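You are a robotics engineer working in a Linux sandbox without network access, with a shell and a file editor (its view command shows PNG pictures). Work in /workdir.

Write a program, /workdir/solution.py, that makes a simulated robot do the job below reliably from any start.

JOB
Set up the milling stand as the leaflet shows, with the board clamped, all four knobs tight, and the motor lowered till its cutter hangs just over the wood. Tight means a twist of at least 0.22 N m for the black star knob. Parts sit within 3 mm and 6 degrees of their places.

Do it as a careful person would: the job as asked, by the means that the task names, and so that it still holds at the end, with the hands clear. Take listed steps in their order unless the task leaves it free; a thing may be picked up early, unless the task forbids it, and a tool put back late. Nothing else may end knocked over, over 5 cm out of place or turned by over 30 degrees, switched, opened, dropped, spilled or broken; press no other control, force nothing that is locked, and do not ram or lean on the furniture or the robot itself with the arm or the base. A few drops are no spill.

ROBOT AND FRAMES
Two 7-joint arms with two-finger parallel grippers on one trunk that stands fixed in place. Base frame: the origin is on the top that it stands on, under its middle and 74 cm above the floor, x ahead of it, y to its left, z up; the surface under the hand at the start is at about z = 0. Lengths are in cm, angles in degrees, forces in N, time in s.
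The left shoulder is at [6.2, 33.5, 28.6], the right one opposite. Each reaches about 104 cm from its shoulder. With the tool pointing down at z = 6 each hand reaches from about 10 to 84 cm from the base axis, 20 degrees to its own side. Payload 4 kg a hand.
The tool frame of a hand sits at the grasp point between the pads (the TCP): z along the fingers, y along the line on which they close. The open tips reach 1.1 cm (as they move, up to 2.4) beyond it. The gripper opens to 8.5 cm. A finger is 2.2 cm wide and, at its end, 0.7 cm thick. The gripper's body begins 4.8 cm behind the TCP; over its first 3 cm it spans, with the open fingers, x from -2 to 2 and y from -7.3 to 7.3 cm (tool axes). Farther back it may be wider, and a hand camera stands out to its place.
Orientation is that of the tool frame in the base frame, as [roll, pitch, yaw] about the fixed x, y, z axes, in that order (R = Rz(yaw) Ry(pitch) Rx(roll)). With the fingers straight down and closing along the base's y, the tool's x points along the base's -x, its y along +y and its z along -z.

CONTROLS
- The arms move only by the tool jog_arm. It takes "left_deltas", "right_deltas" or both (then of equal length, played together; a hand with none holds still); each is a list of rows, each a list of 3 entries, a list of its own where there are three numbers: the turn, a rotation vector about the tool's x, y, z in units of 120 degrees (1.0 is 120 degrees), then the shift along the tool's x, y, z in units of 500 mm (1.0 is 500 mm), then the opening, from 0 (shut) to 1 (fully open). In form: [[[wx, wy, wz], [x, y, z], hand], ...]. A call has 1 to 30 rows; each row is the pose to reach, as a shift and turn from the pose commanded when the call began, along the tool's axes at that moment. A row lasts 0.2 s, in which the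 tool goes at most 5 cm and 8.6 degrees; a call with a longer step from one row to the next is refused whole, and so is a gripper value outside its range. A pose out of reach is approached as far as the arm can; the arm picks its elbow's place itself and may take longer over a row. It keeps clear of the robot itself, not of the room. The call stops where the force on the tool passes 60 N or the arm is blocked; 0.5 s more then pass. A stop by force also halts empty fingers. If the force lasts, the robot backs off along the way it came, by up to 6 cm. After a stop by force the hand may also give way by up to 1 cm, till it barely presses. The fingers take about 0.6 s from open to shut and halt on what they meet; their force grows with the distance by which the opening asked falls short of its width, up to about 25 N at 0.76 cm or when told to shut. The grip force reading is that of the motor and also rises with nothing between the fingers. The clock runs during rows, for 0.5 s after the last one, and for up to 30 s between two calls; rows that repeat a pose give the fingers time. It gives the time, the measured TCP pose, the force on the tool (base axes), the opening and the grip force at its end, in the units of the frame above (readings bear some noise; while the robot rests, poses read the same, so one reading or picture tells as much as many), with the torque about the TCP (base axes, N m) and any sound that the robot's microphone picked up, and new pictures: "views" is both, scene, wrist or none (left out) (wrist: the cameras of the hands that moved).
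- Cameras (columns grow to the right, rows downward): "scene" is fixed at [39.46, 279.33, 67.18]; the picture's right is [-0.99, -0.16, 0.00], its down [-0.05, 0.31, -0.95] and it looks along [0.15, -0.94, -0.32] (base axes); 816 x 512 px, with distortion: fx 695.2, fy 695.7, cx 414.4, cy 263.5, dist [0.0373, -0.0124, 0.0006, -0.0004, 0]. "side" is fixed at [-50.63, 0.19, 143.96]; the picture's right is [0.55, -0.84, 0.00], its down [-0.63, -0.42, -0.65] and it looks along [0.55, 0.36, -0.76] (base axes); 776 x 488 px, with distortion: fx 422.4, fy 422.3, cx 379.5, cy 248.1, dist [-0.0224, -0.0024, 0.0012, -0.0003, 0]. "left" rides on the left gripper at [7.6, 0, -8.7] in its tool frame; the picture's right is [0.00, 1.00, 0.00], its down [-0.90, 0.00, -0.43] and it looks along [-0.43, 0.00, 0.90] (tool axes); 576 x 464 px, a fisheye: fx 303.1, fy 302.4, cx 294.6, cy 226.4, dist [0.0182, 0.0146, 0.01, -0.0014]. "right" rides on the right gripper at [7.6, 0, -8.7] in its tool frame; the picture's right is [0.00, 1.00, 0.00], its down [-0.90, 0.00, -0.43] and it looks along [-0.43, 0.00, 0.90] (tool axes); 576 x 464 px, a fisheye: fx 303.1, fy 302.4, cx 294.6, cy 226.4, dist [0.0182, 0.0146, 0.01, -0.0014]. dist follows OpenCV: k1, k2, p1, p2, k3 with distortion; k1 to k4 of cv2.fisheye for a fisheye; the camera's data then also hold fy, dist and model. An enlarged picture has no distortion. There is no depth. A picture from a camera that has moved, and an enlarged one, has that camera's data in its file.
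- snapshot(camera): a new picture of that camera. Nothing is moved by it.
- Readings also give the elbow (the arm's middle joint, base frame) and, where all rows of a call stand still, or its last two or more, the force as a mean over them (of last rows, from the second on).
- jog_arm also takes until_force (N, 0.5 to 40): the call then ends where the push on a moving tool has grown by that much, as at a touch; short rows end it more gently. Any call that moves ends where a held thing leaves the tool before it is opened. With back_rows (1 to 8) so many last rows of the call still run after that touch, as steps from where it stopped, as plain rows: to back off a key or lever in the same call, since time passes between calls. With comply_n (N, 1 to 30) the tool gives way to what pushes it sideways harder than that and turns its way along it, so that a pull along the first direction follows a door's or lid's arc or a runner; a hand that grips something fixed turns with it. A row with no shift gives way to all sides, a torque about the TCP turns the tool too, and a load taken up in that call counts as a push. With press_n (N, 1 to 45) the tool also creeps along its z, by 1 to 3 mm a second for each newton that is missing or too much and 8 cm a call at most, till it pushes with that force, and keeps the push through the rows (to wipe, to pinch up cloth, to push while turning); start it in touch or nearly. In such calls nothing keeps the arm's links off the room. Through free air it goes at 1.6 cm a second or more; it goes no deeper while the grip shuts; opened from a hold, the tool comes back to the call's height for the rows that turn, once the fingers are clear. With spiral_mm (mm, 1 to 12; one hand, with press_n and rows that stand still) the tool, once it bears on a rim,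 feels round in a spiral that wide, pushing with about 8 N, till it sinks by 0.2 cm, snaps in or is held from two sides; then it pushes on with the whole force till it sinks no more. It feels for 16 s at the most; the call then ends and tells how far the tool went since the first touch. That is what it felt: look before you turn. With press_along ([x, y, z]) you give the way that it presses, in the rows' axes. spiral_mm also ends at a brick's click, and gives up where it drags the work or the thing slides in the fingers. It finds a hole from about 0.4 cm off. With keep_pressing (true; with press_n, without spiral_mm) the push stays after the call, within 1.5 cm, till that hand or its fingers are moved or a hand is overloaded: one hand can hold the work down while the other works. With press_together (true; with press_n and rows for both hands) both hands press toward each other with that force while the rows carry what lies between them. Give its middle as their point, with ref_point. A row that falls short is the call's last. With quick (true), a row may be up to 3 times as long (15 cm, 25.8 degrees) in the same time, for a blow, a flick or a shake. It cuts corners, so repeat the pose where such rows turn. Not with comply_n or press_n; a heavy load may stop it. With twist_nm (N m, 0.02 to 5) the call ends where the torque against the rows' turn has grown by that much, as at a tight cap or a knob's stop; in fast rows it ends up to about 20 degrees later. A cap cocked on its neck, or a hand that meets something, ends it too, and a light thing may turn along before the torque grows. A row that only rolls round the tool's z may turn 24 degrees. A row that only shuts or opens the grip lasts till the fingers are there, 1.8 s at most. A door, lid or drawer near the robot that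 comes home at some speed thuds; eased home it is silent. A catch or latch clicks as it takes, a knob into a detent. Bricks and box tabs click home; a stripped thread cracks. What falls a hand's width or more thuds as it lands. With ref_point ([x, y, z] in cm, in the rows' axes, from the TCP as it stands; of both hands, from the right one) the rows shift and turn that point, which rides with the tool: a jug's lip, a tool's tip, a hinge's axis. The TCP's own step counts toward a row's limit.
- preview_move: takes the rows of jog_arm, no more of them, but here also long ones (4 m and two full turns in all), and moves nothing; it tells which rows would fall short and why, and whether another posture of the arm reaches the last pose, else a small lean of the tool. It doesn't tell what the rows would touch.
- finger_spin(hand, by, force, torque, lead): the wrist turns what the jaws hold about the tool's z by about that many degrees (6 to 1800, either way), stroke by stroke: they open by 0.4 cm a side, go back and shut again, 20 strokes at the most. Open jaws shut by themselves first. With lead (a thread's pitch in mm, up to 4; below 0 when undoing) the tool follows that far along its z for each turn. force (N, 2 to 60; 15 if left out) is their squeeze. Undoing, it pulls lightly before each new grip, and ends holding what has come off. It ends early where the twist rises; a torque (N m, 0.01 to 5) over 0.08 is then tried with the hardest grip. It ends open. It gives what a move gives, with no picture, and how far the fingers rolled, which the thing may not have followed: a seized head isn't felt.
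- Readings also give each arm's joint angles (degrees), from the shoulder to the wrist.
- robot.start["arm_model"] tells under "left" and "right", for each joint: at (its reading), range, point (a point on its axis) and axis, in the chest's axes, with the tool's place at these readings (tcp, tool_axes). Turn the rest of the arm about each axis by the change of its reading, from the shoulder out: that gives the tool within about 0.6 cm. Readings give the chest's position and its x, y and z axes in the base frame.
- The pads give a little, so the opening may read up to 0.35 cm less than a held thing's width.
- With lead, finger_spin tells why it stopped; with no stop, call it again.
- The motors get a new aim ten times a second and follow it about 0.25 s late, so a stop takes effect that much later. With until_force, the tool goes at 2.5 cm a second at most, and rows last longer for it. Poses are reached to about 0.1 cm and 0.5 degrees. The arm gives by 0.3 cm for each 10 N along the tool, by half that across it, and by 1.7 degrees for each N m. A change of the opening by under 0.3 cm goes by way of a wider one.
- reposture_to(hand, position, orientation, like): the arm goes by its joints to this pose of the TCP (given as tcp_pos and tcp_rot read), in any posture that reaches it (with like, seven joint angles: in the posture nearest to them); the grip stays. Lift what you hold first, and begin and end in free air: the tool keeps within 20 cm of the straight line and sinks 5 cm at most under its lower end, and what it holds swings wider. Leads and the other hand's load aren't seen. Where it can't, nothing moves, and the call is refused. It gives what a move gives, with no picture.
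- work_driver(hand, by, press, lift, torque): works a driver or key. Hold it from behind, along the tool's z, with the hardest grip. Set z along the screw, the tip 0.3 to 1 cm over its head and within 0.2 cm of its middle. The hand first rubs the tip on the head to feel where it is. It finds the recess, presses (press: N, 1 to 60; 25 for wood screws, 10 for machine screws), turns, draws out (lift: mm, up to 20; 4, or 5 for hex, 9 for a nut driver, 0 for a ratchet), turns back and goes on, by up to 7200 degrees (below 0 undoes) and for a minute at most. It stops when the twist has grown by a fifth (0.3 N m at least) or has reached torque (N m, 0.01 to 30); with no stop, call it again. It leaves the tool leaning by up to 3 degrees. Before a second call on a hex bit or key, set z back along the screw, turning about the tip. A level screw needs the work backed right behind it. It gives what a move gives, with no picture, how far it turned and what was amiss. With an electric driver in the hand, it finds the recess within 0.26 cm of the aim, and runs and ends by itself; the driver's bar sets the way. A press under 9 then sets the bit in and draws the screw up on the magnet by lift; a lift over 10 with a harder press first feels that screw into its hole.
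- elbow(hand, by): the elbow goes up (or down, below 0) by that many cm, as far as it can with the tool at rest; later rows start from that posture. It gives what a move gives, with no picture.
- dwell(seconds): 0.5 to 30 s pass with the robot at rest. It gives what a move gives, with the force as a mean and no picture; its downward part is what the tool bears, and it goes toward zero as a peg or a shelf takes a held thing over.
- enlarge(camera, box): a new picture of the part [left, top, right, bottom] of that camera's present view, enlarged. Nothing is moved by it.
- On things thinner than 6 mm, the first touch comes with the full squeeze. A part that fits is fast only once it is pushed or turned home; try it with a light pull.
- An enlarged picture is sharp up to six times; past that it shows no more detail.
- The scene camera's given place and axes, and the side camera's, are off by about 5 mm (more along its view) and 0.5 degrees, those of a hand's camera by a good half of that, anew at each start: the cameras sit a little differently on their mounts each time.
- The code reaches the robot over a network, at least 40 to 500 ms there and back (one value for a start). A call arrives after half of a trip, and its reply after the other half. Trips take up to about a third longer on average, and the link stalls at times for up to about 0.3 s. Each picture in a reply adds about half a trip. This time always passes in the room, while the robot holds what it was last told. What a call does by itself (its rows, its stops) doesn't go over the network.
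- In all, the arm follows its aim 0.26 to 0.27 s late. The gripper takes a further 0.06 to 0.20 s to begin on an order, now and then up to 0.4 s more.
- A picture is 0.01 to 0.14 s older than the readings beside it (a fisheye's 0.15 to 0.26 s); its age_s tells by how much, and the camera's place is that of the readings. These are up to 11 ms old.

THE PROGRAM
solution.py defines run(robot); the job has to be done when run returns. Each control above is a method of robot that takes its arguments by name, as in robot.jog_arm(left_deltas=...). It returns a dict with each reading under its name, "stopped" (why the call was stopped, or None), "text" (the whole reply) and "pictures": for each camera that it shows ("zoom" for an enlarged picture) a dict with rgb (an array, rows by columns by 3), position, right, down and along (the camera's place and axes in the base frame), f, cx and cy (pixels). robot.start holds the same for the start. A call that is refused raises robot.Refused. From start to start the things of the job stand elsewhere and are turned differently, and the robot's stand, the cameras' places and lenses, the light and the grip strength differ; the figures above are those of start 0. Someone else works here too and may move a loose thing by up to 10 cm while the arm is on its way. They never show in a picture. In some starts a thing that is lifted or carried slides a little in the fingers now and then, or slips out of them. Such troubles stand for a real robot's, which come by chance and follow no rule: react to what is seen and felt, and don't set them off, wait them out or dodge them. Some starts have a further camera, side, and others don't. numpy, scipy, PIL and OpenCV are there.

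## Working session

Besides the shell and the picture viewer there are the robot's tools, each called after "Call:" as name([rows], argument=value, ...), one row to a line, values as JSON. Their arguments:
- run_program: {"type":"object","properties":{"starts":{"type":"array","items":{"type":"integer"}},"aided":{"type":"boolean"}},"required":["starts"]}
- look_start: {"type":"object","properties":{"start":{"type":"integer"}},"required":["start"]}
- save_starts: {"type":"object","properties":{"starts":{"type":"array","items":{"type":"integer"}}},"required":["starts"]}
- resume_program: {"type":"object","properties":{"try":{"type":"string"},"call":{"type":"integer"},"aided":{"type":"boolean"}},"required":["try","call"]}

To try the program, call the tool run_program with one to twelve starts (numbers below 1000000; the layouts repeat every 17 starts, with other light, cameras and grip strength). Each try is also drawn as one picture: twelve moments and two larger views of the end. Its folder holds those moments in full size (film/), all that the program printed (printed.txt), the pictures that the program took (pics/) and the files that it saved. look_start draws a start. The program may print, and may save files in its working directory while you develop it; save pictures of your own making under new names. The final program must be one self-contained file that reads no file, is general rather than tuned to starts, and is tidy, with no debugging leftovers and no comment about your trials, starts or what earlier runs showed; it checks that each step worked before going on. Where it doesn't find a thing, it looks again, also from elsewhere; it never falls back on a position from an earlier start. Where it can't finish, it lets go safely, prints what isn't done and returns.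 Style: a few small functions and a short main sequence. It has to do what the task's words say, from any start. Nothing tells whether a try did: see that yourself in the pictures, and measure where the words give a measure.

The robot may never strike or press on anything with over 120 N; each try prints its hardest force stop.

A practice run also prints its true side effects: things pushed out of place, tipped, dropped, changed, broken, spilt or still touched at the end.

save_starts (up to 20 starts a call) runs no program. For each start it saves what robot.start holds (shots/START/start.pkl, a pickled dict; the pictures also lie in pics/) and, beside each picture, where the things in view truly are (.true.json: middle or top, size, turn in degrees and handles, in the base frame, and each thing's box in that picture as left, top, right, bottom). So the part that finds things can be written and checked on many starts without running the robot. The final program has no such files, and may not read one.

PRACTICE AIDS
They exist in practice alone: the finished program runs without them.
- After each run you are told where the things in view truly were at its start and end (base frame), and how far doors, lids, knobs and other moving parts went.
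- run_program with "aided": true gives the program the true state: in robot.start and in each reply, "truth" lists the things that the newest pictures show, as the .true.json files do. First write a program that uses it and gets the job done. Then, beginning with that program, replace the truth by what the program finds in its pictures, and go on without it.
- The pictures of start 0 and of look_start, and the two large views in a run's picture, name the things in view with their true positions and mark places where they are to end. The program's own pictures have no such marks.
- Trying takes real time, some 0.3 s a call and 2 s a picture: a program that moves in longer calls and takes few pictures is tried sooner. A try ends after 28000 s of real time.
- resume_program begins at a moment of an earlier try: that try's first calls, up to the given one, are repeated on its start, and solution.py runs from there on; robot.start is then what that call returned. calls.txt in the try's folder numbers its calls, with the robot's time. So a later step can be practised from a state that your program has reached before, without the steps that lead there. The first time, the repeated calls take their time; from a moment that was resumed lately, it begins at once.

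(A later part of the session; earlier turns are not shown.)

Call:
run_program(starts=[0,7,15,21,28,13,14,16,1003,1006,1008,1012], aided=true)

```text
start 0: the program ran to its end; ended at 1893 s after 476 calls; force stops 0; side effects: none; picture: runs/016_start0/film.png
truly, at the start (base frame, cm): orange stop peg middle [45.2, 46.3, 3.1], turned -95.0 degrees; orange stop peg middle [49.8, 45.9, 3.1], turned -95.0 degrees; orange stop peg middle [45.6, 50.9, 3.1], turned -95.0 degrees; orange stop peg middle [50.2, 50.4, 3.1], turned -95.0 degrees; pale packing board middle [35.8, 54.4, 0.9], turned -96.0 degrees; dark hardwood board middle [18.7, 47.8, 1.0], turned -129.0 degrees; black heel post middle [46.0, 55.4, 4.1], turned -95.0 degrees; blue strap clamp middle [48.2, 62.0, 0.6], turned -8.0 degrees; red depth sleeve middle [33.8, -21.8, 3.9], turned -107.0 degrees; black heel post middle [50.6, 55.0, 4.1], turned -95.0 degrees; blue strap clamp middle [50.6, 68.0, 0.6], turned -20.0 degrees; red depth sleeve middle [28.9, -30.8, 3.9], turned -95.0 degrees; motor bridge middle [40.6, -20.5, 0.8], turned -89.0 degrees; milling motor middle [49.9, -6.5, 9.4], turned -90.0 degrees; black star knob middle [9.9, 3.1, 1.2], turned 90.0 degrees; black star knob middle [18.7, -4.5, 1.2], turned 121.0 degrees
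truly, at the end (base frame, cm): orange stop peg middle [26.8, 25.0, 2.7], turned -147.0 degrees; orange stop peg middle [26.7, 15.0, 2.7], turned -147.0 degrees; orange stop peg middle [34.2, 25.0, 2.7], turned -147.0 degrees; orange stop peg middle [34.3, 15.0, 2.7], turned -169.0 degrees; pale packing board middle [30.6, 20.1, 2.9], turned 90.0 degrees; dark hardwood board middle [30.5, 20.1, 4.8], turned -90.0 degrees; black heel post middle [30.5, 35.8, 3.7], turned -63.0 degrees; blue strap clamp middle [30.4, 6.9, 6.4], turned -90.0 degrees; red depth sleeve middle [21.3, 27.7, 5.9], turned -149.0 degrees; black heel post middle [30.5, 4.2, 3.7], turned -158.0 degrees; blue strap clamp middle [30.4, 33.1, 6.4], turned 90.0 degrees; red depth sleeve middle [39.7, 12.3, 5.9], turned -55.0 degrees; motor bridge middle [30.5, 20.0, 10.6], turned -40.0 degrees; milling motor middle [30.6, 20.1, 14.0], turned -71.0 degrees; black star knob middle [39.7, 12.3, 12.7], turned 120.0 degrees; black star knob middle [21.3, 27.7, 12.7], turned 102.0 degrees
packing board: the packing board does not sit right
heel post: the heel post does not sit right
strap clamp: the strap clamp slipped out of the fingers
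star knob: the star knob does not sit right
wall 2125 cpu 213

start 7: the program ran to its end; ended at 1395 s after 388 calls; force stops 0; side effects: mill knob2 is still touched; picture: runs/016_start7/film.png
truly, at the start (base frame, cm): orange stop peg middle [49.8, 5.4, 3.1], turned -72.0 degrees; orange stop peg middle [54.2, 6.9, 3.1], turned -72.0 degrees; orange stop peg middle [48.4, 9.8, 3.1], turned -72.0 degrees; orange stop peg middle [52.7, 11.3, 3.1], turned -72.0 degrees; pale packing board middle [34.4, 15.1, 0.9], turned -88.0 degrees; dark hardwood board middle [17.9, 5.9, 1.0], turned -114.0 degrees; black heel post middle [46.9, 14.2, 4.1], turned -72.0 degrees; blue strap clamp middle [43.4, 22.1, 0.6], turned -4.0 degrees; red depth sleeve middle [13.2, -55.1, 3.9], turned -79.0 degrees; black heel post middle [51.3, 15.6, 4.1], turned -72.0 degrees; blue strap clamp middle [48.0, 30.1, 0.6], turned -10.0 degrees; red depth sleeve middle [15.7, -68.3, 3.9], turned -89.0 degrees; motor bridge middle [40.3, -58.5, 0.8], turned -87.0 degrees; milling motor middle [50.5, -47.8, 9.4], turned -97.0 degrees; black star knob middle [13.1, -38.7, 1.2], turned 71.0 degrees; black star knob middle [22.8, -55.2, 1.2], turned 125.0 degrees
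truly, at the end (base frame, cm): orange stop peg middle [34.2, -15.0, 2.7], turned -118.0 degrees; orange stop peg middle [26.7, -15.0, 2.7], turned -124.0 degrees; orange stop peg middle [34.2, -25.0, 2.7], turned -102.0 degrees; orange stop peg middle [26.8, -25.0, 2.7], turned -124.0 degrees; pale packing board middle [30.4, -20.0, 2.9], turned -90.0 degrees; dark hardwood board middle [30.5, -20.0, 4.8], turned -90.0 degrees; black heel post middle [30.5, -35.8, 3.7], turned -80.0 degrees; blue strap clamp middle [30.6, -33.2, 6.4], turned -90.0 degrees; red depth sleeve middle [13.2, -55.1, 3.9], turned -79.0 degrees; black heel post middle [30.5, -4.2, 3.7], turned -119.0 degrees; blue strap clamp middle [30.5, -6.8, 6.4], turned 90.0 degrees; red depth sleeve middle [15.7, -68.3, 3.9], turned -89.0 degrees; motor bridge middle [40.3, -58.5, 0.8], turned -87.0 degrees; milling motor middle [50.5, -47.8, 9.4], turned -97.0 degrees; black star knob middle [13.1, -38.7, 1.2], turned 71.0 degrees; black star knob middle [30.5, -32.2, 8.2], turned 141.0 degrees
packing board: the packing board does not sit right
packing board: the packing board does not sit right
packing board: the packing board does not sit right
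heel post: the heel post does not sit right
star knob: the star knob does not sit right
star knob: the arm was stopped
star knob: the arm was stopped
star knob: the arm was stopped
star knob: the arm was stopped
star knob: the star knob slipped out of the fingers
star knob: the arm was stopped
star knob: the arm was stopped
star knob: the arm was stopped
star knob: the arm was stopped
star knob: the arm was stopped
star knob: the arm was stopped
star knob: the arm was stopped
star knob: the arm was stopped
star knob: the arm was stopped
star knob: the arm was stopped
star knob: the arm was stopped
star knob: the arm was stopped
star knob: the arm was stopped
star knob: the arm was stopped
Stopped: the star knob cannot be put in. Not done: star knob, depth sleeve, depth sleeve, motor bridge, star knob, star knob, milling motor
Withdrawing: the arm was stopped
Withdrawing: the arm was stopped
Withdrawing: the arm was stopped
wall 1603 cpu 166

start 15: the program ran to its end; ended at 1691 s after 400 calls; force stops 0; side effects: none; picture: runs/016_start15/film.png
truly, at the start (base frame, cm): orange stop peg middle [41.6, 23.4, 3.1], turned -93.0 degrees; orange stop peg middle [46.2, 23.2, 3.1], turned -93.0 degrees; orange stop peg middle [41.8, 28.0, 3.1], turned -93.0 degrees; orange stop peg middle [46.4, 27.7, 3.1], turned -93.0 degrees; pale packing board middle [34.0, 35.8, 0.9], turned -83.0 degrees; dark hardwood board middle [25.2, 39.9, 1.0], turned -90.0 degrees; black heel post middle [42.1, 32.6, 4.1], turned -93.0 degrees; blue strap clamp middle [53.3, 42.2, 0.6], turned 11.0 degrees; red depth sleeve middle [27.5, -38.9, 3.9], turned -127.0 degrees; black heel post middle [46.7, 32.3, 4.1], turned -93.0 degrees; blue strap clamp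 middle [41.7, 50.8, 0.6], turned -3.0 degrees; red depth sleeve middle [14.5, -36.5, 3.9], turned -73.0 degrees; motor bridge middle [41.8, -37.8, 0.8], turned -86.0 degrees; milling motor middle [52.0, -29.3, 9.4], turned -78.0 degrees; black star knob middle [13.6, -24.9, 1.2], turned 64.0 degrees; black star knob middle [21.0, -36.1, 1.2], turned 120.0 degrees
truly, at the end (base frame, cm): orange stop peg middle [34.3, 5.0, 2.7], turned -99.0 degrees; orange stop peg middle [34.3, -5.0, 2.7], turned -106.0 degrees; orange stop peg middle [26.8, 5.0, 2.7], turned -101.0 degrees; orange stop peg middle [26.8, -5.0, 2.7], turned -107.0 degrees; pale packing board middle [30.6, -0.1, 2.9], turned -90.0 degrees; dark hardwood board middle [30.6, 0.2, 4.8], turned -90.0 degrees; black heel post middle [30.5, 15.8, 3.7], turned -157.0 degrees; blue strap clamp middle [30.6, -13.1, 6.4], turned -90.0 degrees; red depth sleeve middle [21.3, 7.8, 5.9], turned -39.0 degrees; black heel post middle [30.5, -15.8, 3.7], turned -152.0 degrees; blue strap clamp middle [30.6, 13.2, 6.4], turned 90.0 degrees; red depth sleeve middle [39.7, -7.7, 5.9], turned -24.0 degrees; motor bridge middle [30.5, 0.0, 10.6], turned 140.0 degrees; milling motor middle [30.6, 0.1, 14.0], turned -30.0 degrees; black star knob middle [39.7, -7.7, 12.7], turned 144.0 degrees; black star knob middle [21.3, 7.7, 12.7], turned 0.0 degrees
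hardwood board: something is not where it was
heel post: the heel post does not sit right
wall 1909 cpu 137

start 21: the program ran to its end; ended at 1939 s after 489 calls; force stops 0; side effects: none; picture: runs/016_start21/film.png
truly, at the start (base frame, cm): orange stop peg middle [45.7, 15.5, 3.1], turned -95.0 degrees; orange stop peg middle [50.3, 15.1, 3.1], turned -95.0 degrees; orange stop peg middle [46.0, 20.1, 3.1], turned -95.0 degrees; orange stop peg middle [50.6, 19.7, 3.1], turned -95.0 degrees; pale packing board middle [32.3, 24.7, 0.9], turned -88.0 degrees; dark hardwood board middle [15.1, 16.0, 1.0], turned -95.0 degrees; black heel post middle [46.4, 24.7, 4.1], turned -95.0 degrees; blue strap clamp middle [45.1, 30.6, 0.6], turned 4.0 degrees; red depth sleeve middle [33.0, -49.2, 3.9], turned -86.0 degrees; black heel post middle [51.0, 24.3, 4.1], turned -95.0 degrees; blue strap clamp middle [52.2, 38.0, 0.6], turned 31.0 degrees; red depth sleeve middle [22.7, -58.2, 3.9], turned -83.0 degrees; motor bridge middle [41.4, -48.1, 0.8], turned -89.0 degrees; milling motor middle [52.4, -39.9, 9.4], turned -96.0 degrees; black star knob middle [13.4, -24.2, 1.2], turned 58.0 degrees; black star knob middle [15.9, -40.7, 1.2], turned 114.0 degrees
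truly, at the end (base frame, cm): orange stop peg middle [34.3, -15.0, 2.7], turned -108.0 degrees; orange stop peg middle [34.3, -5.0, 2.7], turned -152.0 degrees; orange stop peg middle [26.7, -5.0, 2.7], turned -105.0 degrees; orange stop peg middle [26.8, -15.0, 2.7], turned -102.0 degrees; pale packing board middle [30.4, -9.9, 2.9], turned -90.0 degrees; dark hardwood board middle [30.6, -10.1, 4.8], turned -90.0 degrees; black heel post middle [30.5, 5.8, 3.7], turned -135.0 degrees; blue strap clamp middle [30.5, 3.3, 6.4], turned 91.0 degrees; red depth sleeve middle [21.3, -2.3, 5.9], turned 6.0 degrees; black heel post middle [30.5, -25.8, 3.7], turned -144.0 degrees; blue strap clamp middle [30.5, -23.1, 6.4], turned -90.0 degrees; red depth sleeve middle [39.7, -17.7, 5.9], turned -5.0 degrees; motor bridge middle [30.5, -10.0, 10.6], turned -40.0 degrees; milling motor middle [30.5, -9.9, 14.0], turned -42.0 degrees; black star knob middle [21.3, -2.3, 12.7], turned 161.0 degrees; black star knob middle [39.7, -17.7, 12.7], turned 120.0 degrees
heel post: the heel post does not sit right
heel post: the heel post does not sit right
star knob: the star knob slipped out of the fingers
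wall 2253 cpu 241

start 28: the program ran to its end; ended at 1853 s after 491 calls; force stops 0; side effects: none; picture: runs/016_start28/film.png
truly, at the start (base frame, cm): orange stop peg middle [43.6, 26.3, 3.1], turned -96.0 degrees; orange stop peg middle [48.2, 25.9, 3.1], turned -96.0 degrees; orange stop peg middle [44.0, 30.9, 3.1], turned -96.0 degrees; orange stop peg middle [48.6, 30.4, 3.1], turned -96.0 degrees; pale packing board middle [34.0, 34.7, 0.9], turned -98.0 degrees; dark hardwood board middle [21.1, 34.9, 1.0], turned -71.0 degrees; black heel post middle [44.5, 35.5, 4.1], turned -96.0 degrees; blue strap clamp middle [46.3, 41.8, 0.6], turned -15.0 degrees; red depth sleeve middle [18.4, -38.2, 3.9], turned -113.0 degrees; black heel post middle [49.1, 35.0, 4.1], turned -96.0 degrees; blue strap clamp middle [33.7, 51.4, 0.6], turned 32.0 degrees; red depth sleeve middle [19.6, -44.6, 3.9], turned -56.0 degrees; motor bridge middle [38.2, -37.0, 0.8], turned -90.0 degrees; milling motor middle [47.7, -28.0, 9.4], turned -106.0 degrees; black star knob middle [17.4, -24.6, 1.2], turned 114.0 degrees; black star knob middle [25.6, -30.3, 1.2], turned 82.0 degrees
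truly, at the end (base frame, cm): orange stop peg middle [34.3, 5.0, 2.7], turned -94.0 degrees; orange stop peg middle [34.2, -5.0, 2.7], turned -109.0 degrees; orange stop peg middle [26.8, 5.0, 2.7], turned 174.0 degrees; orange stop peg middle [26.7, -5.0, 2.7], turned 169.0 degrees; pale packing board middle [30.5, 0.2, 2.9], turned -90.0 degrees; dark hardwood board middle [30.6, 0.0, 4.8], turned -90.0 degrees; black heel post middle [30.5, 15.8, 3.7], turned -165.0 degrees; blue strap clamp middle [30.6, 13.2, 6.4], turned 90.0 degrees; red depth sleeve middle [39.7, -7.7, 5.9], turned -56.0 degrees; black heel post middle [30.5, -15.8, 3.7], turned -150.0 degrees; blue strap clamp middle [30.5, -13.3, 6.4], turned -90.0 degrees; red depth sleeve middle [21.3, 7.7, 5.9], turned 58.0 degrees; motor bridge middle [30.5, 0.0, 10.6], turned 140.0 degrees; milling motor middle [30.4, 0.1, 14.0], turned -56.0 degrees; black star knob middle [39.7, -7.7, 12.7], turned 123.0 degrees; black star knob middle [21.3, 7.7, 12.7], turned 120.0 degrees
packing board: the fingers met something
packing board: something is not where it was
packing board: the packing board does not go in
packing board: the packing board does not go in
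packing board: something is not where it was
packing board: the packing board does not sit right
heel post: the heel post does not sit right
star knob: the star knob slipped out of the fingers
wall 2064 cpu 158

start 13: the program ran to its end; ended at 1627 s after 349 calls; force stops 0; side effects: none; picture: runs/016_start13/film.png
truly, at the start (base frame, cm): orange stop peg middle [44.5, 45.1, 3.1], turned -81.0 degrees; orange stop peg middle [49.1, 45.8, 3.1], turned -81.0 degrees; orange stop peg middle [43.8, 49.7, 3.1], turned -81.0 degrees; orange stop peg middle [48.4, 50.3, 3.1], turned -81.0 degrees; pale packing board middle [32.8, 57.3, 0.9], turned -96.0 degrees; dark hardwood board middle [14.5, 52.5, 1.0], turned -110.0 degrees; black heel post middle [43.1, 54.2, 4.1], turned -81.0 degrees; blue strap clamp middle [54.3, 61.6, 0.6], turned -17.0 degrees; red depth sleeve middle [11.8, -9.2, 3.9], turned -58.0 degrees; black heel post middle [47.7, 54.9, 4.1], turned -81.0 degrees; blue strap clamp middle [44.4, 64.4, 0.6], turned -30.0 degrees; red depth sleeve middle [27.4, -25.0, 3.9], turned -125.0 degrees; motor bridge middle [40.8, -15.4, 0.8], turned -86.0 degrees; milling motor middle [50.9, -7.3, 9.4], turned -85.0 degrees; black star knob middle [13.5, 2.1, 1.2], turned 99.0 degrees; black star knob middle [20.8, -4.3, 1.2], turned 57.0 degrees
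truly, at the end (base frame, cm): orange stop peg middle [26.7, 25.0, 2.7], turned -122.0 degrees; orange stop peg middle [26.8, 15.0, 2.7], turned -135.0 degrees; orange stop peg middle [34.2, 25.0, 2.7], turned -150.0 degrees; orange stop peg middle [34.2, 15.0, 2.7], turned -167.0 degrees; pale packing board middle [30.4, 20.0, 2.9], turned 90.0 degrees; dark hardwood board middle [30.5, 19.9, 4.8], turned -90.0 degrees; black heel post middle [30.5, 35.8, 3.7], turned -45.0 degrees; blue strap clamp middle [30.5, 6.7, 6.4], turned -89.0 degrees; red depth sleeve middle [21.3, 27.7, 5.9], turned -8.0 degrees; black heel post middle [30.5, 4.2, 3.7], turned -160.0 degrees; blue strap clamp middle [30.4, 33.2, 6.4], turned 90.0 degrees; red depth sleeve middle [39.7, 12.3, 5.9], turned -90.0 degrees; motor bridge middle [30.5, 20.0, 10.6], turned -40.0 degrees; milling motor middle [30.6, 20.0, 14.0], turned -59.0 degrees; black star knob middle [39.7, 12.3, 12.7], turned -139.0 degrees; black star knob middle [30.5, 32.2, 8.2], turned 73.0 degrees
heel post: the heel post does not sit right
wall 1832 cpu 132

start 14: the program ran to its end; ended at 2283 s after 621 calls; force stops 7, the hardest at 60 N; side effects: none; picture: runs/016_start14/film.png
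truly, at the start (base frame, cm): orange stop peg middle [48.2, 6.0, 3.1], turned -80.0 degrees; orange stop peg middle [52.7, 6.8, 3.1], turned -80.0 degrees; orange stop peg middle [47.4, 10.5, 3.1], turned -80.0 degrees; orange stop peg middle [51.9, 11.3, 3.1], turned -80.0 degrees; pale packing board middle [34.3, 15.2, 0.9], turned -94.0 degrees; dark hardwood board middle [14.2, 2.9, 1.0], turned -90.0 degrees; black heel post middle [46.6, 15.1, 4.1], turned -80.0 degrees; blue strap clamp middle [46.0, 21.6, 0.6], turned 2.0 degrees; red depth sleeve middle [22.4, -60.9, 3.9], turned -60.0 degrees; black heel post middle [51.1, 15.9, 4.1], turned -80.0 degrees; blue strap clamp middle [38.4, 32.2, 0.6], turned 28.0 degrees; red depth sleeve middle [28.2, -72.0, 3.9], turned -115.0 degrees; motor bridge middle [38.2, -57.0, 0.8], turned -90.0 degrees; milling motor middle [47.7, -51.8, 9.4], turned -105.0 degrees; black star knob middle [13.9, -43.4, 1.2], turned 74.0 degrees; black star knob middle [17.5, -52.7, 1.2], turned 119.0 degrees
truly, at the end (base frame, cm): orange stop peg middle [26.8, -15.0, 2.7], turned -87.0 degrees; orange stop peg middle [34.2, -15.0, 2.7], turned -131.0 degrees; orange stop peg middle [34.2, -25.0, 2.7], turned -116.0 degrees; orange stop peg middle [26.7, -25.0, 2.7], turned -121.0 degrees; pale packing board middle [30.4, -20.0, 2.9], turned -90.0 degrees; dark hardwood board middle [30.5, -20.0, 4.8], turned -90.0 degrees; black heel post middle [30.5, -35.8, 3.7], turned -179.0 degrees; blue strap clamp middle [30.5, -33.3, 6.4], turned -90.0 degrees; red depth sleeve middle [39.7, -27.7, 5.9], turned 20.0 degrees; black heel post middle [30.5, -4.2, 3.7], turned -113.0 degrees; blue strap clamp middle [30.4, -6.9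, 6.4], turned 90.0 degrees; red depth sleeve middle [21.3, -12.3, 5.9], turned 7.0 degrees; motor bridge middle [30.5, -20.0, 10.6], turned -40.0 degrees; milling motor middle [47.7, -51.8, 9.4], turned -105.0 degrees; black star knob middle [13.9, -43.4, 1.2], turned 74.0 degrees; black star knob middle [21.3, -12.3, 12.7], turned 21.0 degrees
heel post: the heel post does not sit right
heel post: something is not where it was
star knob: the star knob does not sit right
star knob: the star knob slipped out of the fingers
star knob: the star knob slipped out of the fingers
star knob: the arm was stopped
star knob: the arm was stopped
star knob: the star knob slipped out of the fingers
star knob: the arm was stopped
star knob: the arm was stopped
star knob: the star knob slipped out of the fingers
star knob: the arm was stopped
star knob: the star knob slipped out of the fingers
star knob: the arm was stopped
star knob: the star knob slipped out of the fingers
star knob: the star knob slipped out of the fingers
star knob: the star knob slipped out of the fingers
star knob: the star knob slipped out of the fingers
star knob: the star knob slipped out of the fingers
star knob: the arm was stopped
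star knob: the star knob slipped out of the fingers
Stopped: the star knob cannot be put in. Not done: star knob, star knob, milling motor
wall 2529 cpu 269

start 16: the program ran to its end; ended at 1583 s after 364 calls; force stops 0; side effects: none; picture: runs/016_start16/film.png
truly, at the start (base frame, cm): orange stop peg middle [41.8, 47.0, 3.1], turned -89.0 degrees; orange stop peg middle [46.4, 47.0, 3.1], turned -89.0 degrees; orange stop peg middle [41.7, 51.6, 3.1], turned -89.0 degrees; orange stop peg middle [46.3, 51.6, 3.1], turned -89.0 degrees; pale packing board middle [34.2, 54.9, 0.9], turned -93.0 degrees; dark hardwood board middle [18.2, 57.4, 1.0], turned -129.0 degrees; black heel post middle [41.7, 56.2, 4.1], turned -89.0 degrees; blue strap clamp middle [48.9, 62.2, 0.6], turned -6.0 degrees; red depth sleeve middle [29.8, -25.0, 3.9], turned -120.0 degrees; black heel post middle [46.3, 56.2, 4.1], turned -89.0 degrees; blue strap clamp middle [50.6, 70.3, 0.6], turned -16.0 degrees; red depth sleeve middle [25.2, -31.8, 3.9], turned -96.0 degrees; motor bridge middle [39.4, -18.9, 0.8], turned -85.0 degrees; milling motor middle [50.8, -9.1, 9.4], turned -54.0 degrees; black star knob middle [18.1, -6.5, 1.2], turned 70.0 degrees; black star knob middle [11.2, 0.9, 1.2], turned 90.0 degrees
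truly, at the end (base frame, cm): orange stop peg middle [26.7, 25.0, 2.7], turned -134.0 degrees; orange stop peg middle [26.7, 15.0, 2.7], turned -160.0 degrees; orange stop peg middle [34.2, 25.0, 2.7], turned 170.0 degrees; orange stop peg middle [34.2, 15.0, 2.7], turned -157.0 degrees; pale packing board middle [30.4, 20.1, 2.9], turned -90.0 degrees; dark hardwood board middle [30.4, 20.1, 4.8], turned -90.0 degrees; black heel post middle [30.5, 35.8, 3.7], turned -74.0 degrees; blue strap clamp middle [30.5, 33.3, 6.4], turned 91.0 degrees; red depth sleeve middle [21.3, 27.8, 5.9], turned -167.0 degrees; black heel post middle [30.5, 4.2, 3.7], turned -176.0 degrees; blue strap clamp middle [30.4, 6.9, 6.4], turned -90.0 degrees; red depth sleeve middle [39.7, 12.3, 5.9], turned -54.0 degrees; motor bridge middle [30.5, 20.1, 10.6], turned -40.0 degrees; milling motor middle [30.5, 20.1, 14.0], turned -30.0 degrees; black star knob middle [21.3, 27.7, 12.7], turned 61.0 degrees; black star knob middle [39.7, 12.3, 12.7], turned 120.0 degrees
stop peg: something is not where it was
heel post: the heel post does not sit right
wall 1806 cpu 135

start 1003: the program ran to its end; ended at 1699 s after 364 calls; force stops 0; side effects: none; picture: runs/016_start1003/film.png
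truly, at the start (base frame, cm): orange stop peg middle [45.2, 46.3, 3.1], turned -95.0 degrees; orange stop peg middle [49.8, 45.8, 3.1], turned -95.0 degrees; orange stop peg middle [45.6, 50.8, 3.1], turned -95.0 degrees; orange stop peg middle [50.2, 50.4, 3.1], turned -95.0 degrees; pale packing board middle [35.8, 54.4, 0.9], turned -96.0 degrees; dark hardwood board middle [18.7, 47.8, 1.0], turned -129.0 degrees; black heel post middle [46.0, 55.4, 4.1], turned -95.0 degrees; blue strap clamp middle [48.2, 62.0, 0.6], turned -8.0 degrees; red depth sleeve middle [33.8, -21.8, 3.9], turned -107.0 degrees; black heel post middle [50.6, 55.0, 4.1], turned -95.0 degrees; blue strap clamp middle [50.7, 68.0, 0.6], turned -20.0 degrees; red depth sleeve middle [28.8, -30.8, 3.9], turned -95.0 degrees; motor bridge middle [40.6, -20.5, 0.8], turned -89.0 degrees; milling motor middle [49.9, -6.6, 9.4], turned -90.0 degrees; black star knob middle [9.9, 3.1, 1.2], turned 90.0 degrees; black star knob middle [18.7, -4.5, 1.2], turned 121.0 degrees
truly, at the end (base frame, cm): orange stop peg middle [26.7, 25.0, 2.7], turned -143.0 degrees; orange stop peg middle [26.7, 15.0, 2.7], turned -170.0 degrees; orange stop peg middle [34.2, 25.0, 2.7], turned -141.0 degrees; orange stop peg middle [34.2, 15.0, 2.7], turned -160.0 degrees; pale packing board middle [30.4, 19.9, 2.9], turned 90.0 degrees; dark hardwood board middle [30.4, 20.1, 4.8], turned -90.0 degrees; black heel post middle [30.5, 35.8, 3.7], turned -61.0 degrees; blue strap clamp middle [30.4, 6.8, 6.4], turned -90.0 degrees; red depth sleeve middle [21.3, 27.7, 5.9], turned -140.0 degrees; black heel post middle [30.5, 4.2, 3.7], turned -176.0 degrees; blue strap clamp middle [30.5, 33.2, 6.4], turned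 91.0 degrees; red depth sleeve middle [39.7, 12.3, 5.9], turned -59.0 degrees; motor bridge middle [30.5, 20.0, 10.6], turned -40.0 degrees; milling motor middle [30.5, 20.0, 14.0], turned -63.0 degrees; black star knob middle [39.7, 12.3, 12.7], turned 120.0 degrees; black star knob middle [21.3, 27.7, 12.7], turned 121.0 degrees
heel post: the heel post does not sit right
wall 1871 cpu 122

start 1006: the program ran to its end; ended at 1594 s after 397 calls; force stops 0; side effects: none; picture: runs/016_start1006/film.png
truly, at the start (base frame, cm): orange stop peg middle [43.0, 5.2, 3.1], turned -88.0 degrees; orange stop peg middle [47.6, 5.3, 3.1], turned -88.0 degrees; orange stop peg middle [42.9, 9.8, 3.1], turned -88.0 degrees; orange stop peg middle [47.5, 9.9, 3.1], turned -88.0 degrees; pale packing board middle [32.3, 13.7, 0.9], turned -91.0 degrees; dark hardwood board middle [18.2, 4.2, 1.0], turned -118.0 degrees; black heel post middle [42.8, 14.4, 4.1], turned -88.0 degrees; blue strap clamp middle [56.6, 15.3, 0.6], turned -8.0 degrees; red depth sleeve middle [14.6, -54.6, 3.9], turned -84.0 degrees; black heel post middle [47.4, 14.5, 4.1], turned -88.0 degrees; blue strap clamp middle [52.9, 23.6, 0.6], turned 20.0 degrees; red depth sleeve middle [14.9, -60.9, 3.9], turned -61.0 degrees; motor bridge middle [39.0, -57.0, 0.8], turned -92.0 degrees; milling motor middle [48.9, -51.7, 9.4], turned -106.0 degrees; black star knob middle [16.6, -45.7, 1.2], turned 120.0 degrees; black star knob middle [23.3, -55.5, 1.2], turned 118.0 degrees
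truly, at the end (base frame, cm): orange stop peg middle [34.2, -25.0, 2.7], turned -110.0 degrees; orange stop peg middle [26.7, -25.0, 2.7], turned -123.0 degrees; orange stop peg middle [34.3, -15.0, 2.7], turned -113.0 degrees; orange stop peg middle [26.8, -15.0, 2.7], turned -104.0 degrees; pale packing board middle [30.5, -20.1, 2.9], turned -90.0 degrees; dark hardwood board middle [30.6, -20.1, 4.8], turned -90.0 degrees; black heel post middle [30.5, -4.2, 3.7], turned -127.0 degrees; blue strap clamp middle [30.4, -33.2, 6.4], turned -90.0 degrees; red depth sleeve middle [39.7, -27.7, 5.9], turned 5.0 degrees; black heel post middle [30.5, -35.8, 3.7], turned -134.0 degrees; blue strap clamp middle [30.5, -6.9, 6.4], turned 90.0 degrees; red depth sleeve middle [21.3, -12.3, 5.9], turned 69.0 degrees; motor bridge middle [30.5, -20.0, 10.6], turned -40.0 degrees; milling motor middle [30.5, -20.0, 14.0], turned -60.0 degrees; black star knob middle [39.7, -27.7, 12.7], turned 120.0 degrees; black star knob middle [30.5, -7.8, 8.2], turned -167.0 degrees
strap clamp: the strap clamp slipped out of the fingers
star knob: the fingers missed the star knob
star knob: something is not where it was
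wall 1784 cpu 122

start 1008: the program ran to its end; ended at 1598 s after 356 calls; force stops 0; side effects: none; picture: runs/016_start1008/film.png
truly, at the start (base frame, cm): orange stop peg middle [43.5, 45.9, 3.1], turned -92.0 degrees; orange stop peg middle [48.1, 45.8, 3.1], turned -92.0 degrees; orange stop peg middle [43.6, 50.5, 3.1], turned -92.0 degrees; orange stop peg middle [48.2, 50.4, 3.1], turned -92.0 degrees; pale packing board middle [34.3, 56.5, 0.9], turned -95.0 degrees; dark hardwood board middle [18.2, 53.9, 1.0], turned -114.0 degrees; black heel post middle [43.8, 55.1, 4.1], turned -92.0 degrees; blue strap clamp middle [46.0, 61.5, 0.6], turned -3.0 degrees; red depth sleeve middle [17.7, -10.5, 3.9], turned -126.0 degrees; black heel post middle [48.4, 55.0, 4.1], turned -92.0 degrees; blue strap clamp middle [56.2, 64.8, 0.6], turned 13.0 degrees; red depth sleeve middle [25.0, -20.6, 3.9], turned -76.0 degrees; motor bridge middle [38.2, -17.0, 0.8], turned -90.0 degrees; milling motor middle [47.9, -10.0, 9.4], turned -85.0 degrees; black star knob middle [16.0, 1.4, 1.2], turned 86.0 degrees; black star knob middle [25.1, -11.6, 1.2], turned 74.0 degrees
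truly, at the end (base frame, cm): orange stop peg middle [26.8, 25.0, 2.7], turned -129.0 degrees; orange stop peg middle [34.2, 15.0, 2.7], turned -155.0 degrees; orange stop peg middle [34.2, 25.0, 2.7], turned -150.0 degrees; orange stop peg middle [26.8, 15.0, 2.7], turned 176.0 degrees; pale packing board middle [30.5, 20.1, 2.9], turned 90.0 degrees; dark hardwood board middle [30.5, 19.9, 4.8], turned -90.0 degrees; black heel post middle [30.5, 35.8, 3.7], turned -72.0 degrees; blue strap clamp middle [30.5, 33.2, 6.4], turned 90.0 degrees; red depth sleeve middle [21.3, 27.8, 5.9], turned -61.0 degrees; black heel post middle [30.5, 4.2, 3.7], turned -178.0 degrees; blue strap clamp middle [30.5, 6.8, 6.4], turned -90.0 degrees; red depth sleeve middle [39.7, 12.3, 5.9], turned -43.0 degrees; motor bridge middle [30.5, 20.0, 10.6], turned -40.0 degrees; milling motor middle [30.4, 20.1, 14.0], turned -55.0 degrees; black star knob middle [39.7, 12.3, 12.7], turned 120.0 degrees; black star knob middle [30.5, 32.2, 8.2], turned 70.0 degrees
heel post: the heel post does not sit right
wall 1832 cpu 134

start 1012: the program ran to its end; ended at 1851 s after 419 calls; force stops 0; side effects: none; picture: runs/016_start1012/film.png
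truly, at the start (base frame, cm): orange stop peg middle [41.7, 43.7, 3.1], turned -89.0 degrees; orange stop peg middle [46.3, 43.8, 3.1], turned -89.0 degrees; orange stop peg middle [41.6, 48.3, 3.1], turned -89.0 degrees; orange stop peg middle [46.2, 48.4, 3.1], turned -89.0 degrees; pale packing board middle [33.0, 55.3, 0.9], turned -93.0 degrees; dark hardwood board middle [15.5, 49.5, 1.0], turned -109.0 degrees; black heel post middle [41.5, 52.9, 4.1], turned -89.0 degrees; blue strap clamp middle [46.7, 61.3, 0.6], turned 28.0 degrees; red depth sleeve middle [10.3, -8.0, 3.9], turned -82.0 degrees; black heel post middle [46.1, 53.0, 4.1], turned -89.0 degrees; blue strap clamp middle [39.8, 72.5, 0.6], turned -1.0 degrees; red depth sleeve middle [15.6, -25.6, 3.9], turned -120.0 degrees; motor bridge middle [40.8, -19.9, 0.8], turned -94.0 degrees; milling motor middle [50.6, -11.1, 9.4], turned -93.0 degrees; black star knob middle [16.0, -0.6, 1.2], turned 101.0 degrees; black star knob middle [18.1, -11.4, 1.2], turned 123.0 degrees
truly, at the end (base frame, cm): orange stop peg middle [26.8, 25.0, 2.7], turned -117.0 degrees; orange stop peg middle [26.8, 15.0, 2.7], turned -156.0 degrees; orange stop peg middle [34.3, 25.0, 2.7], turned -146.0 degrees; orange stop peg middle [34.3, 15.0, 2.7], turned -169.0 degrees; pale packing board middle [30.5, 20.1, 2.9], turned 90.0 degrees; dark hardwood board middle [30.6, 20.1, 4.8], turned -90.0 degrees; black heel post middle [30.5, 35.8, 3.7], turned -167.0 degrees; blue strap clamp middle [30.6, 6.9, 6.4], turned -90.0 degrees; red depth sleeve middle [21.3, 27.8, 5.9], turned -23.0 degrees; black heel post middle [30.5, 4.2, 3.7], turned -148.0 degrees; blue strap clamp middle [30.5, 33.3, 6.4],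 turned 90.0 degrees; red depth sleeve middle [39.7, 12.3, 5.9], turned -26.0 degrees; motor bridge middle [30.5, 20.0, 10.6], turned -40.0 degrees; milling motor middle [30.5, 20.1, 14.0], turned -55.0 degrees; black star knob middle [39.7, 12.3, 12.7], turned 120.0 degrees; black star knob middle [30.5, 32.2, 8.2], turned 126.0 degrees
packing board: the packing board does not sit right
heel post: the heel post does not sit right
heel post: the heel post does not sit right
heel post: something is not where it was
wall 2192 cpu 273
```

```bash
cd /workdir/dev; for s in 13 1003 1008 16; do grep -B4 -m1 "heel post does not sit" ../runs/016_start$s/log.txt | cut -c1-220 | grep -v " jog "; done; echo; grep -h "# check" ../runs/016*/log.txt | awk '{k=$3" "$4; for(i=5;i<=NF;i++) if($i ~ /^-?[0-9]\.[0-9][0-9]$/){print k,$i,int($(i+1)*10)/10;break}}' | sort | awk '{k=$1" "$2; n[k]++; if($3<.55 && $4>=1){lo[k]=lo[k]" "$3}} END{for(k in n) print k,n[k],lo[k]}'
```

```text
140 view left f 237.7
# check heel post 0.16 1.6 [30.46, 4.21, 2.0] hd -45.4 lean 0.0 moved [-0.07 -0.02] err [-0.04, 0.01, 0.0] true yaw -159.0 tilt 0 (0.3s)
!! MISHAP the heel post does not sit right
141 view left f 237.7
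# check heel post 0.35 1.6 [30.37, 4.18, 2.0] hd -60.9 lean 0.0 moved [0.   0.01] err [-0.13, -0.02, 0.0] true yaw 178.0 tilt 0 (0.3s)
!! MISHAP the heel post does not sit right
144 view left f 237.7
# check heel post 0.09 1.6 [30.5, 4.29, 2.0] hd -57.6 lean 0.0 moved [0.05 0.04] err [-0.0, 0.09, 0.0] true yaw 179.0 tilt 0 (0.2s)
!! MISHAP the heel post does not sit right
148 view left f 237.7
# check heel post 0.25 1.6 [30.44, 4.31, 2.0] hd -60.5 lean 0.0 moved [0.06 0.01] err [-0.06, 0.11, -0.0] true yaw -180.0 tilt 0 (0.1s)
!! MISHAP the heel post does not sit right

rack 0.53 1 
depth sleeve 131 
strap clamp 153 
rack 0.90 1 
leaflet 0.98 3 
rack 0.91 2 
rack 0.82 1 
leaflet 0.99 3 
stop peg 170  0.45 0.45
rack 0.92 2 
rack 0.74 2 
leaflet 1.00 5 
heel post 220  0.01 0.03 0.08 0.08 0.09 0.13 0.16 0.16 0.18 0.25 0.28 0.28 0.30 0.30 0.35 0.35 0.42 0.43 0.48 0.50 0.51 0.51 0.53 0.54 0.54
rack 0.93 3 
rack 0.94 4 
rack 0.85 1 
milling motor 68 
leaflet 0.17 1 
rack 0.95 4 
leaflet 0.72 1 
star knob 283  0.00 0.06 0.46 0.48 0.52
rack 1.00 7 
rack 0.96 5 
motor bridge 69 
leaflet 0.19 3 
rack 0.97 2 
rack 0.88 1 
rack 0.79 1 
motor block 60 
rack 0.98 4 
rack 0.89 2 
rack 0.99 4 
packing board 51  0.28 0.38
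hardwood board 31  0.53
leaflet 0.10 1 
leaflet 0.20 2 
```

```bash
cd /workdir/dev && awk '/==== star knob/{n++} n==1' ../runs/016_start7/log.txt | cut -c1-260 | head -48
```

```text
==== star knob -> [30.41, -32.07, 7.75] hd -0.4 lean 0.0
# plan star knob right cost 3.8 tilt 0 at [ 22.8 -55.2   3.7] grip [0.  0.  3.7] w 3.45 to seat (3.0s)
301 818s l rep  [14.08, 63.25, 36.95] [179.8, 0.1, 74.9] F [0.4, 0.2, -1.1] M [0.0, 0.02, -0.02] w 8.46 [-48, 0, 26, 95, 0, 85, 0]
302 822s r rep  [22.81, -55.18, 11.64] [179.8, 0.2, -55.7] F [-0.4, 0.0, 0.4] M [0.0, -0.02, 0.03] w 8.46 [-51, 15, 2, 132, 0, 32, -2]
303 view right f 237.7
# check depth sleeve 1.00 1.25 [13.26, -55.07, -0.0] hd 4.6 lean 0.0 moved [0.15 0.01] err [0.06, 0.03, -0.0] true yaw -79.0 tilt 0 (0.1s)
# check star knob 0.79 2.643034825870647 [22.87, -55.26, 0.0] hd 125.1 lean 0.0 moved [ 0.1  -0.07] err [0.07, -0.06, 0.03] true yaw 125.0 tilt 0 (0.1s)
# check star knob 0.63 1.896766169154229 [22.92, -43.65, 0.0] hd 27.6 lean 0.0 moved [ 0.16 -0.11]  (0.1s)
304 824s r jog  [22.85, -55.28, 11.73] [179.8, 0.2, -54.7] F [-0.4, 1.0, -0.2] M [-0.01, -0.02, 0.02] w 4.39 [-51, 15, 1, 132, 0, 32, -1]
305 827s r jog {'until_force': 8} [22.83, -55.28, 7.59] [179.8, 0.2, -54.7] F [-0.2, -0.1, 0.2] M [-0.06, -0.04, -0.01] w 4.39 [-51, 22, 1, 135, -1, 23, 0]
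306 829s r jog {'until_force': 6} [22.79, -55.42, 3.65] [179.8, 0.2, -54.7] F [-1.0, -0.4, 0.0] M [0.03, -0.02, 0.01] w 4.39 [-52, 29, 1, 136, -1, 13, 0]
307 831s r jog  [22.79, -55.42, 3.67] [179.8, 0.2, -54.7] F [-0.1, 0.7, 0.2] M [0.01, 0.05, 0.0] w 3.46 [-52, 29, 1, 137, -1, 13, 0]
308 832s r jog {'until_force': 25} [22.8, -55.36, 4.08] [179.8, 0.2, -54.7] F [-0.1, -1.8, 0.2] M [0.04, 0.02, 0.01] w 3.46 [-52, 28, 1, 136, -1, 14, 0]
309 834s r jog  [22.83, -55.25, 5.18] [179.8, 0.2, -54.7] F [0.1, 0.5, 0.0] M [-0.01, 0.02, 0.03] w 3.46 [-51, 26, 1, 136, -1, 17, 0]
310 837s r jog  [30.76, -32.16, 13.64] [180.0, 0.2, -0.3] F [0.2, -0.4, -0.4] M [0.01, -0.01, 0.04] w 3.46 [-11, 9, -14, 135, 4, 36, -6]
311 view right f 237.7
# in_hand star knob seen-hold [0. 0. 0.] rot(tool) [0. 0. 0.] | hold err [-0.03, 0.04, 0.02] true yaw 180.0 tilt 1 hd -0.3
312 840s r jog {'until_force': 5} [30.63, -32.17, 11.4] [179.9, 0.2, -0.3] F [-0.7, -0.4, 0.3] M [-0.05, 0.0, 0.02] w 3.46 [-10, 13, -13, 137, 6, 30, -9] stopped in row 1 (right hand): the force on the tool changed by as much as was asked; the commanded pose n
313 909s r fin {'by': 1800, 'lead': 1.25, 'torque': 0.35, 'force': 20} [30.51, -32.16, 11.08] [179.5, 0.0, 100.0] F [-0.2, 0.8, 0.4] M [0.01, -0.01, 0.04] w 5.16 [58, 63, 111, 140, -57, 82, -175] fingers rolled: 980.0 strokes: 6
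314 970s r fin {'by': 1800, 'lead': 1.25, 'torque': 0.35, 'force': 20} [30.49, -32.2, 10.86] [179.4, 0.8, 100.3] F [-1.3, -0.1, -0.5] M [-0.01, -0.02, 0.03] w 5.16 [59, 64, 112, 140, -58, 82, -175] fingers rolled: 720.0 strokes: 5
315 1024s r fin {'by': 1800, 'lead': 1.25, 'torque': 0.35, 'force': 20} [30.44, -32.15, 10.72] [-178.6, -0.2, -159.3] F [-0.1, 0.7, 0.1] M [-0.01, 0.02, -0.01] w 5.2 [64, 41, 92, 140, -52, 54, -93] fingers rolled: 476.0 strokes: 5 stopped: the twist at the wri
316 1026s r jog  [30.44, -32.15, 10.72] [-178.6, -0.2, -159.3] F [0.3, 0.3, -0.4] M [-0.03, -0.05, -0.03] w 6.07 [64, 41, 92, 140, -52, 54, -93]
317 1027s r jog  [30.18, -32.09, 18.66] [-178.6, -0.1, -159.3] F [-0.4, 0.6, -0.4] M [0.0, 0.04, 0.03] w 6.07 [77, 37, 111, 132, -36, 66, -104]
318 1029s r jog  [30.2, -32.11, 18.64] [-178.6, -0.2, -159.3] F [-0.7, -0.5, 0.2] M [-0.02, 0.0, -0.02] w 8.49 [77, 37, 111, 132, -36, 66, -104]
```

```bash
cd /workdir/dev && grep -E "^(315) " ../runs/016_start7/log.txt | cut -c200-600;  awk '/==== star knob/{n++} n==1' ../runs/016_start7/log.txt | sed -n 25,62p | sed -E 's/ F \[[^]]*\] M \[[^]]*\]//' | cut -c1-290; echo; grep -h " fin " ../runs/016*/log.txt | sed -E 's/.*20\} //; s/ F .* w / w /' | cut -c1-210 | awk '{print}' | grep -v "rose to the torque" | awk -F'[][,]' '{print}' | head -0; for s in 0 7 15 21 28 13 14 16 1003 1006 1008 1012; do echo -n "$s: "; grep -h " fin " ../runs/016_start$s/log.txt | sed -E 's/.*20\} \[[^,]*, [^,]*, ([^]]*)\].* w [^ ]* \[[^,]*, [^,]*, ([^,]*), ([^,]*),.*rolled: ([-0-9]*)[^ ]* strokes: ([0-9]*)(.*)/\1 e\2 r\4\6/; s/ stopped: the twist at the wrist rose to the torque.*/ T|/' | tr '\n' ' ' | cut -c1-330; echo; done
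```

```text
ingers rolled: 476.0 strokes: 5 stopped: the twist at the wrist rose to the torque asked for

0: 11.08 e-72 r930 10.85 e-73 r720 10.74 e-31 r552 T| 10.88 e-100 r980 10.6 e-98 r720 10.41 e-76 r500 T| 14.68 e-6 r160 stopped: the grip shut on nothing 15.8 e20 r870 15.61 e21 r720 15.49 e5 r681 T| 16.11 e33 r910 15.9 e31 r720 15.87 e14 r501 T| 

7: 11.08 e111 r980 10.86 e112 r720 10.72 e92 r476 T| 11.75 e71 r960 11.65 e72 r720 11.84 e47 r500 stopped: the grip shut on nothing 

15: 11.1 e75 r970 10.74 e73 r720 10.71 e43 r501 T| 11.05 e-75 r930 10.89 e-76 r720 10.71 e-24 r578 T| 15.99 e25 r900 15.83 e26 r720 15.62 e24 r691 T| 15.99 e69 r960 15.77 e69 r720 15.48 e67 r720 15.47 e10 r37 T| 

21: 11.58 e104 r950 11.37 e103 r720 11.38 e92 r501 T| 11.06 e56 r940 10.94 e57 r720 10.82 e-4 r500 T| 16.01 e56 r920 15.86 e54 r720 15.74 e-4 r680 T| 15.61 e93 r930 15.33 e80 r710 15.25 e55 r500 T| 

28: 9.98 e-57 r920 9.8 e-57 r720 9.64 e-21 r552 T| 11.01 e40 r920 10.83 e41 r720 10.77 e0 r553 T| 15.44 e-96 r960 15.25 e-95 r720 15.17 e-65 r475 T| 14.8 e67 r900 14.67 e68 r720 14.53 e5 r500 T| 

13: 11.07 e-72 r930 10.85 e-73 r720 10.71 e-31 r540 T| 11.14 e-100 r980 10.86 e-100 r720 10.68 e-82 r501 T| 14.39 e25 r880 14.13 e25 r720 14.01 e-11 r552 T| 15.69 e37 r920 15.56 e32 r710 15.46 e23 r691 T| 

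14: 11.02 e111 r980 10.73 e111 r720 10.48 e91 r500 T| 11.02 e69 r960 10.73 e69 r720 10.57 e44 r500 T| 15.85 e-68 r940 15.64 e-68 r720 15.51 e-13 r680 T| 15.5 e-15 r1 T| 15.52 e-18 r1 T| 15.57 e-23 r21 T| 

16: 10.95 e-72 r930 10.68 e-73 r720 10.51 e-30 r540 T| 11.03 e-100 r980 10.89 e-100 r720 10.72 e-78 r501 T| 14.33 e25 r880 14.08 e24 r720 13.9 e-11 r552 T| 15.97 e35 r920 15.82 e36 r720 15.64 e18 r501 T| 

1003: 11.13 e-72 r930 10.9 e-73 r720 10.88 e-31 r552 T| 11.15 e-100 r980 10.85 e-98 r720 10.64 e-77 r501 T| 14.4 e25 r880 14.21 e24 r720 14.12 e-11 r552 T| 16.12 e35 r920 15.92 e34 r720 15.77 e15 r500 T| 

1006: 11.15 e111 r980 10.92 e111 r720 10.69 e91 r475 T| 11.04 e69 r960 10.76 e67 r720 10.59 e46 r501 T| 15.49 e-6 r880 15.27 e-4 r720 15.08 e-27 r552 T| 15.51 e98 r950 15.3 e98 r720 15.13 e67 r475 T| 

1008: 11.04 e-73 r930 10.79 e-73 r720 10.61 e-31 r551 T| 11.14 e-100 r980 10.87 e-99 r720 10.7 e-79 r501 T| 14.44 e24 r880 14.19 e24 r720 14.06 e-11 r552 T| 15.62 e33 r910 15.43 e32 r720 15.47 e15 r511 T| 

1012: 11.04 e-72 r930 10.88 e-73 r720 10.69 e-31 r552 T| 11.03 e-101 r980 10.78 e-101 r720 10.65 e-83 r507 T| 14.43 e24 r880 14.33 e25 r720 14.14 e-11 r552 T| 15.43 e36 r920 15.25 e35 r720 15.06 e15 r501 T| 
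```

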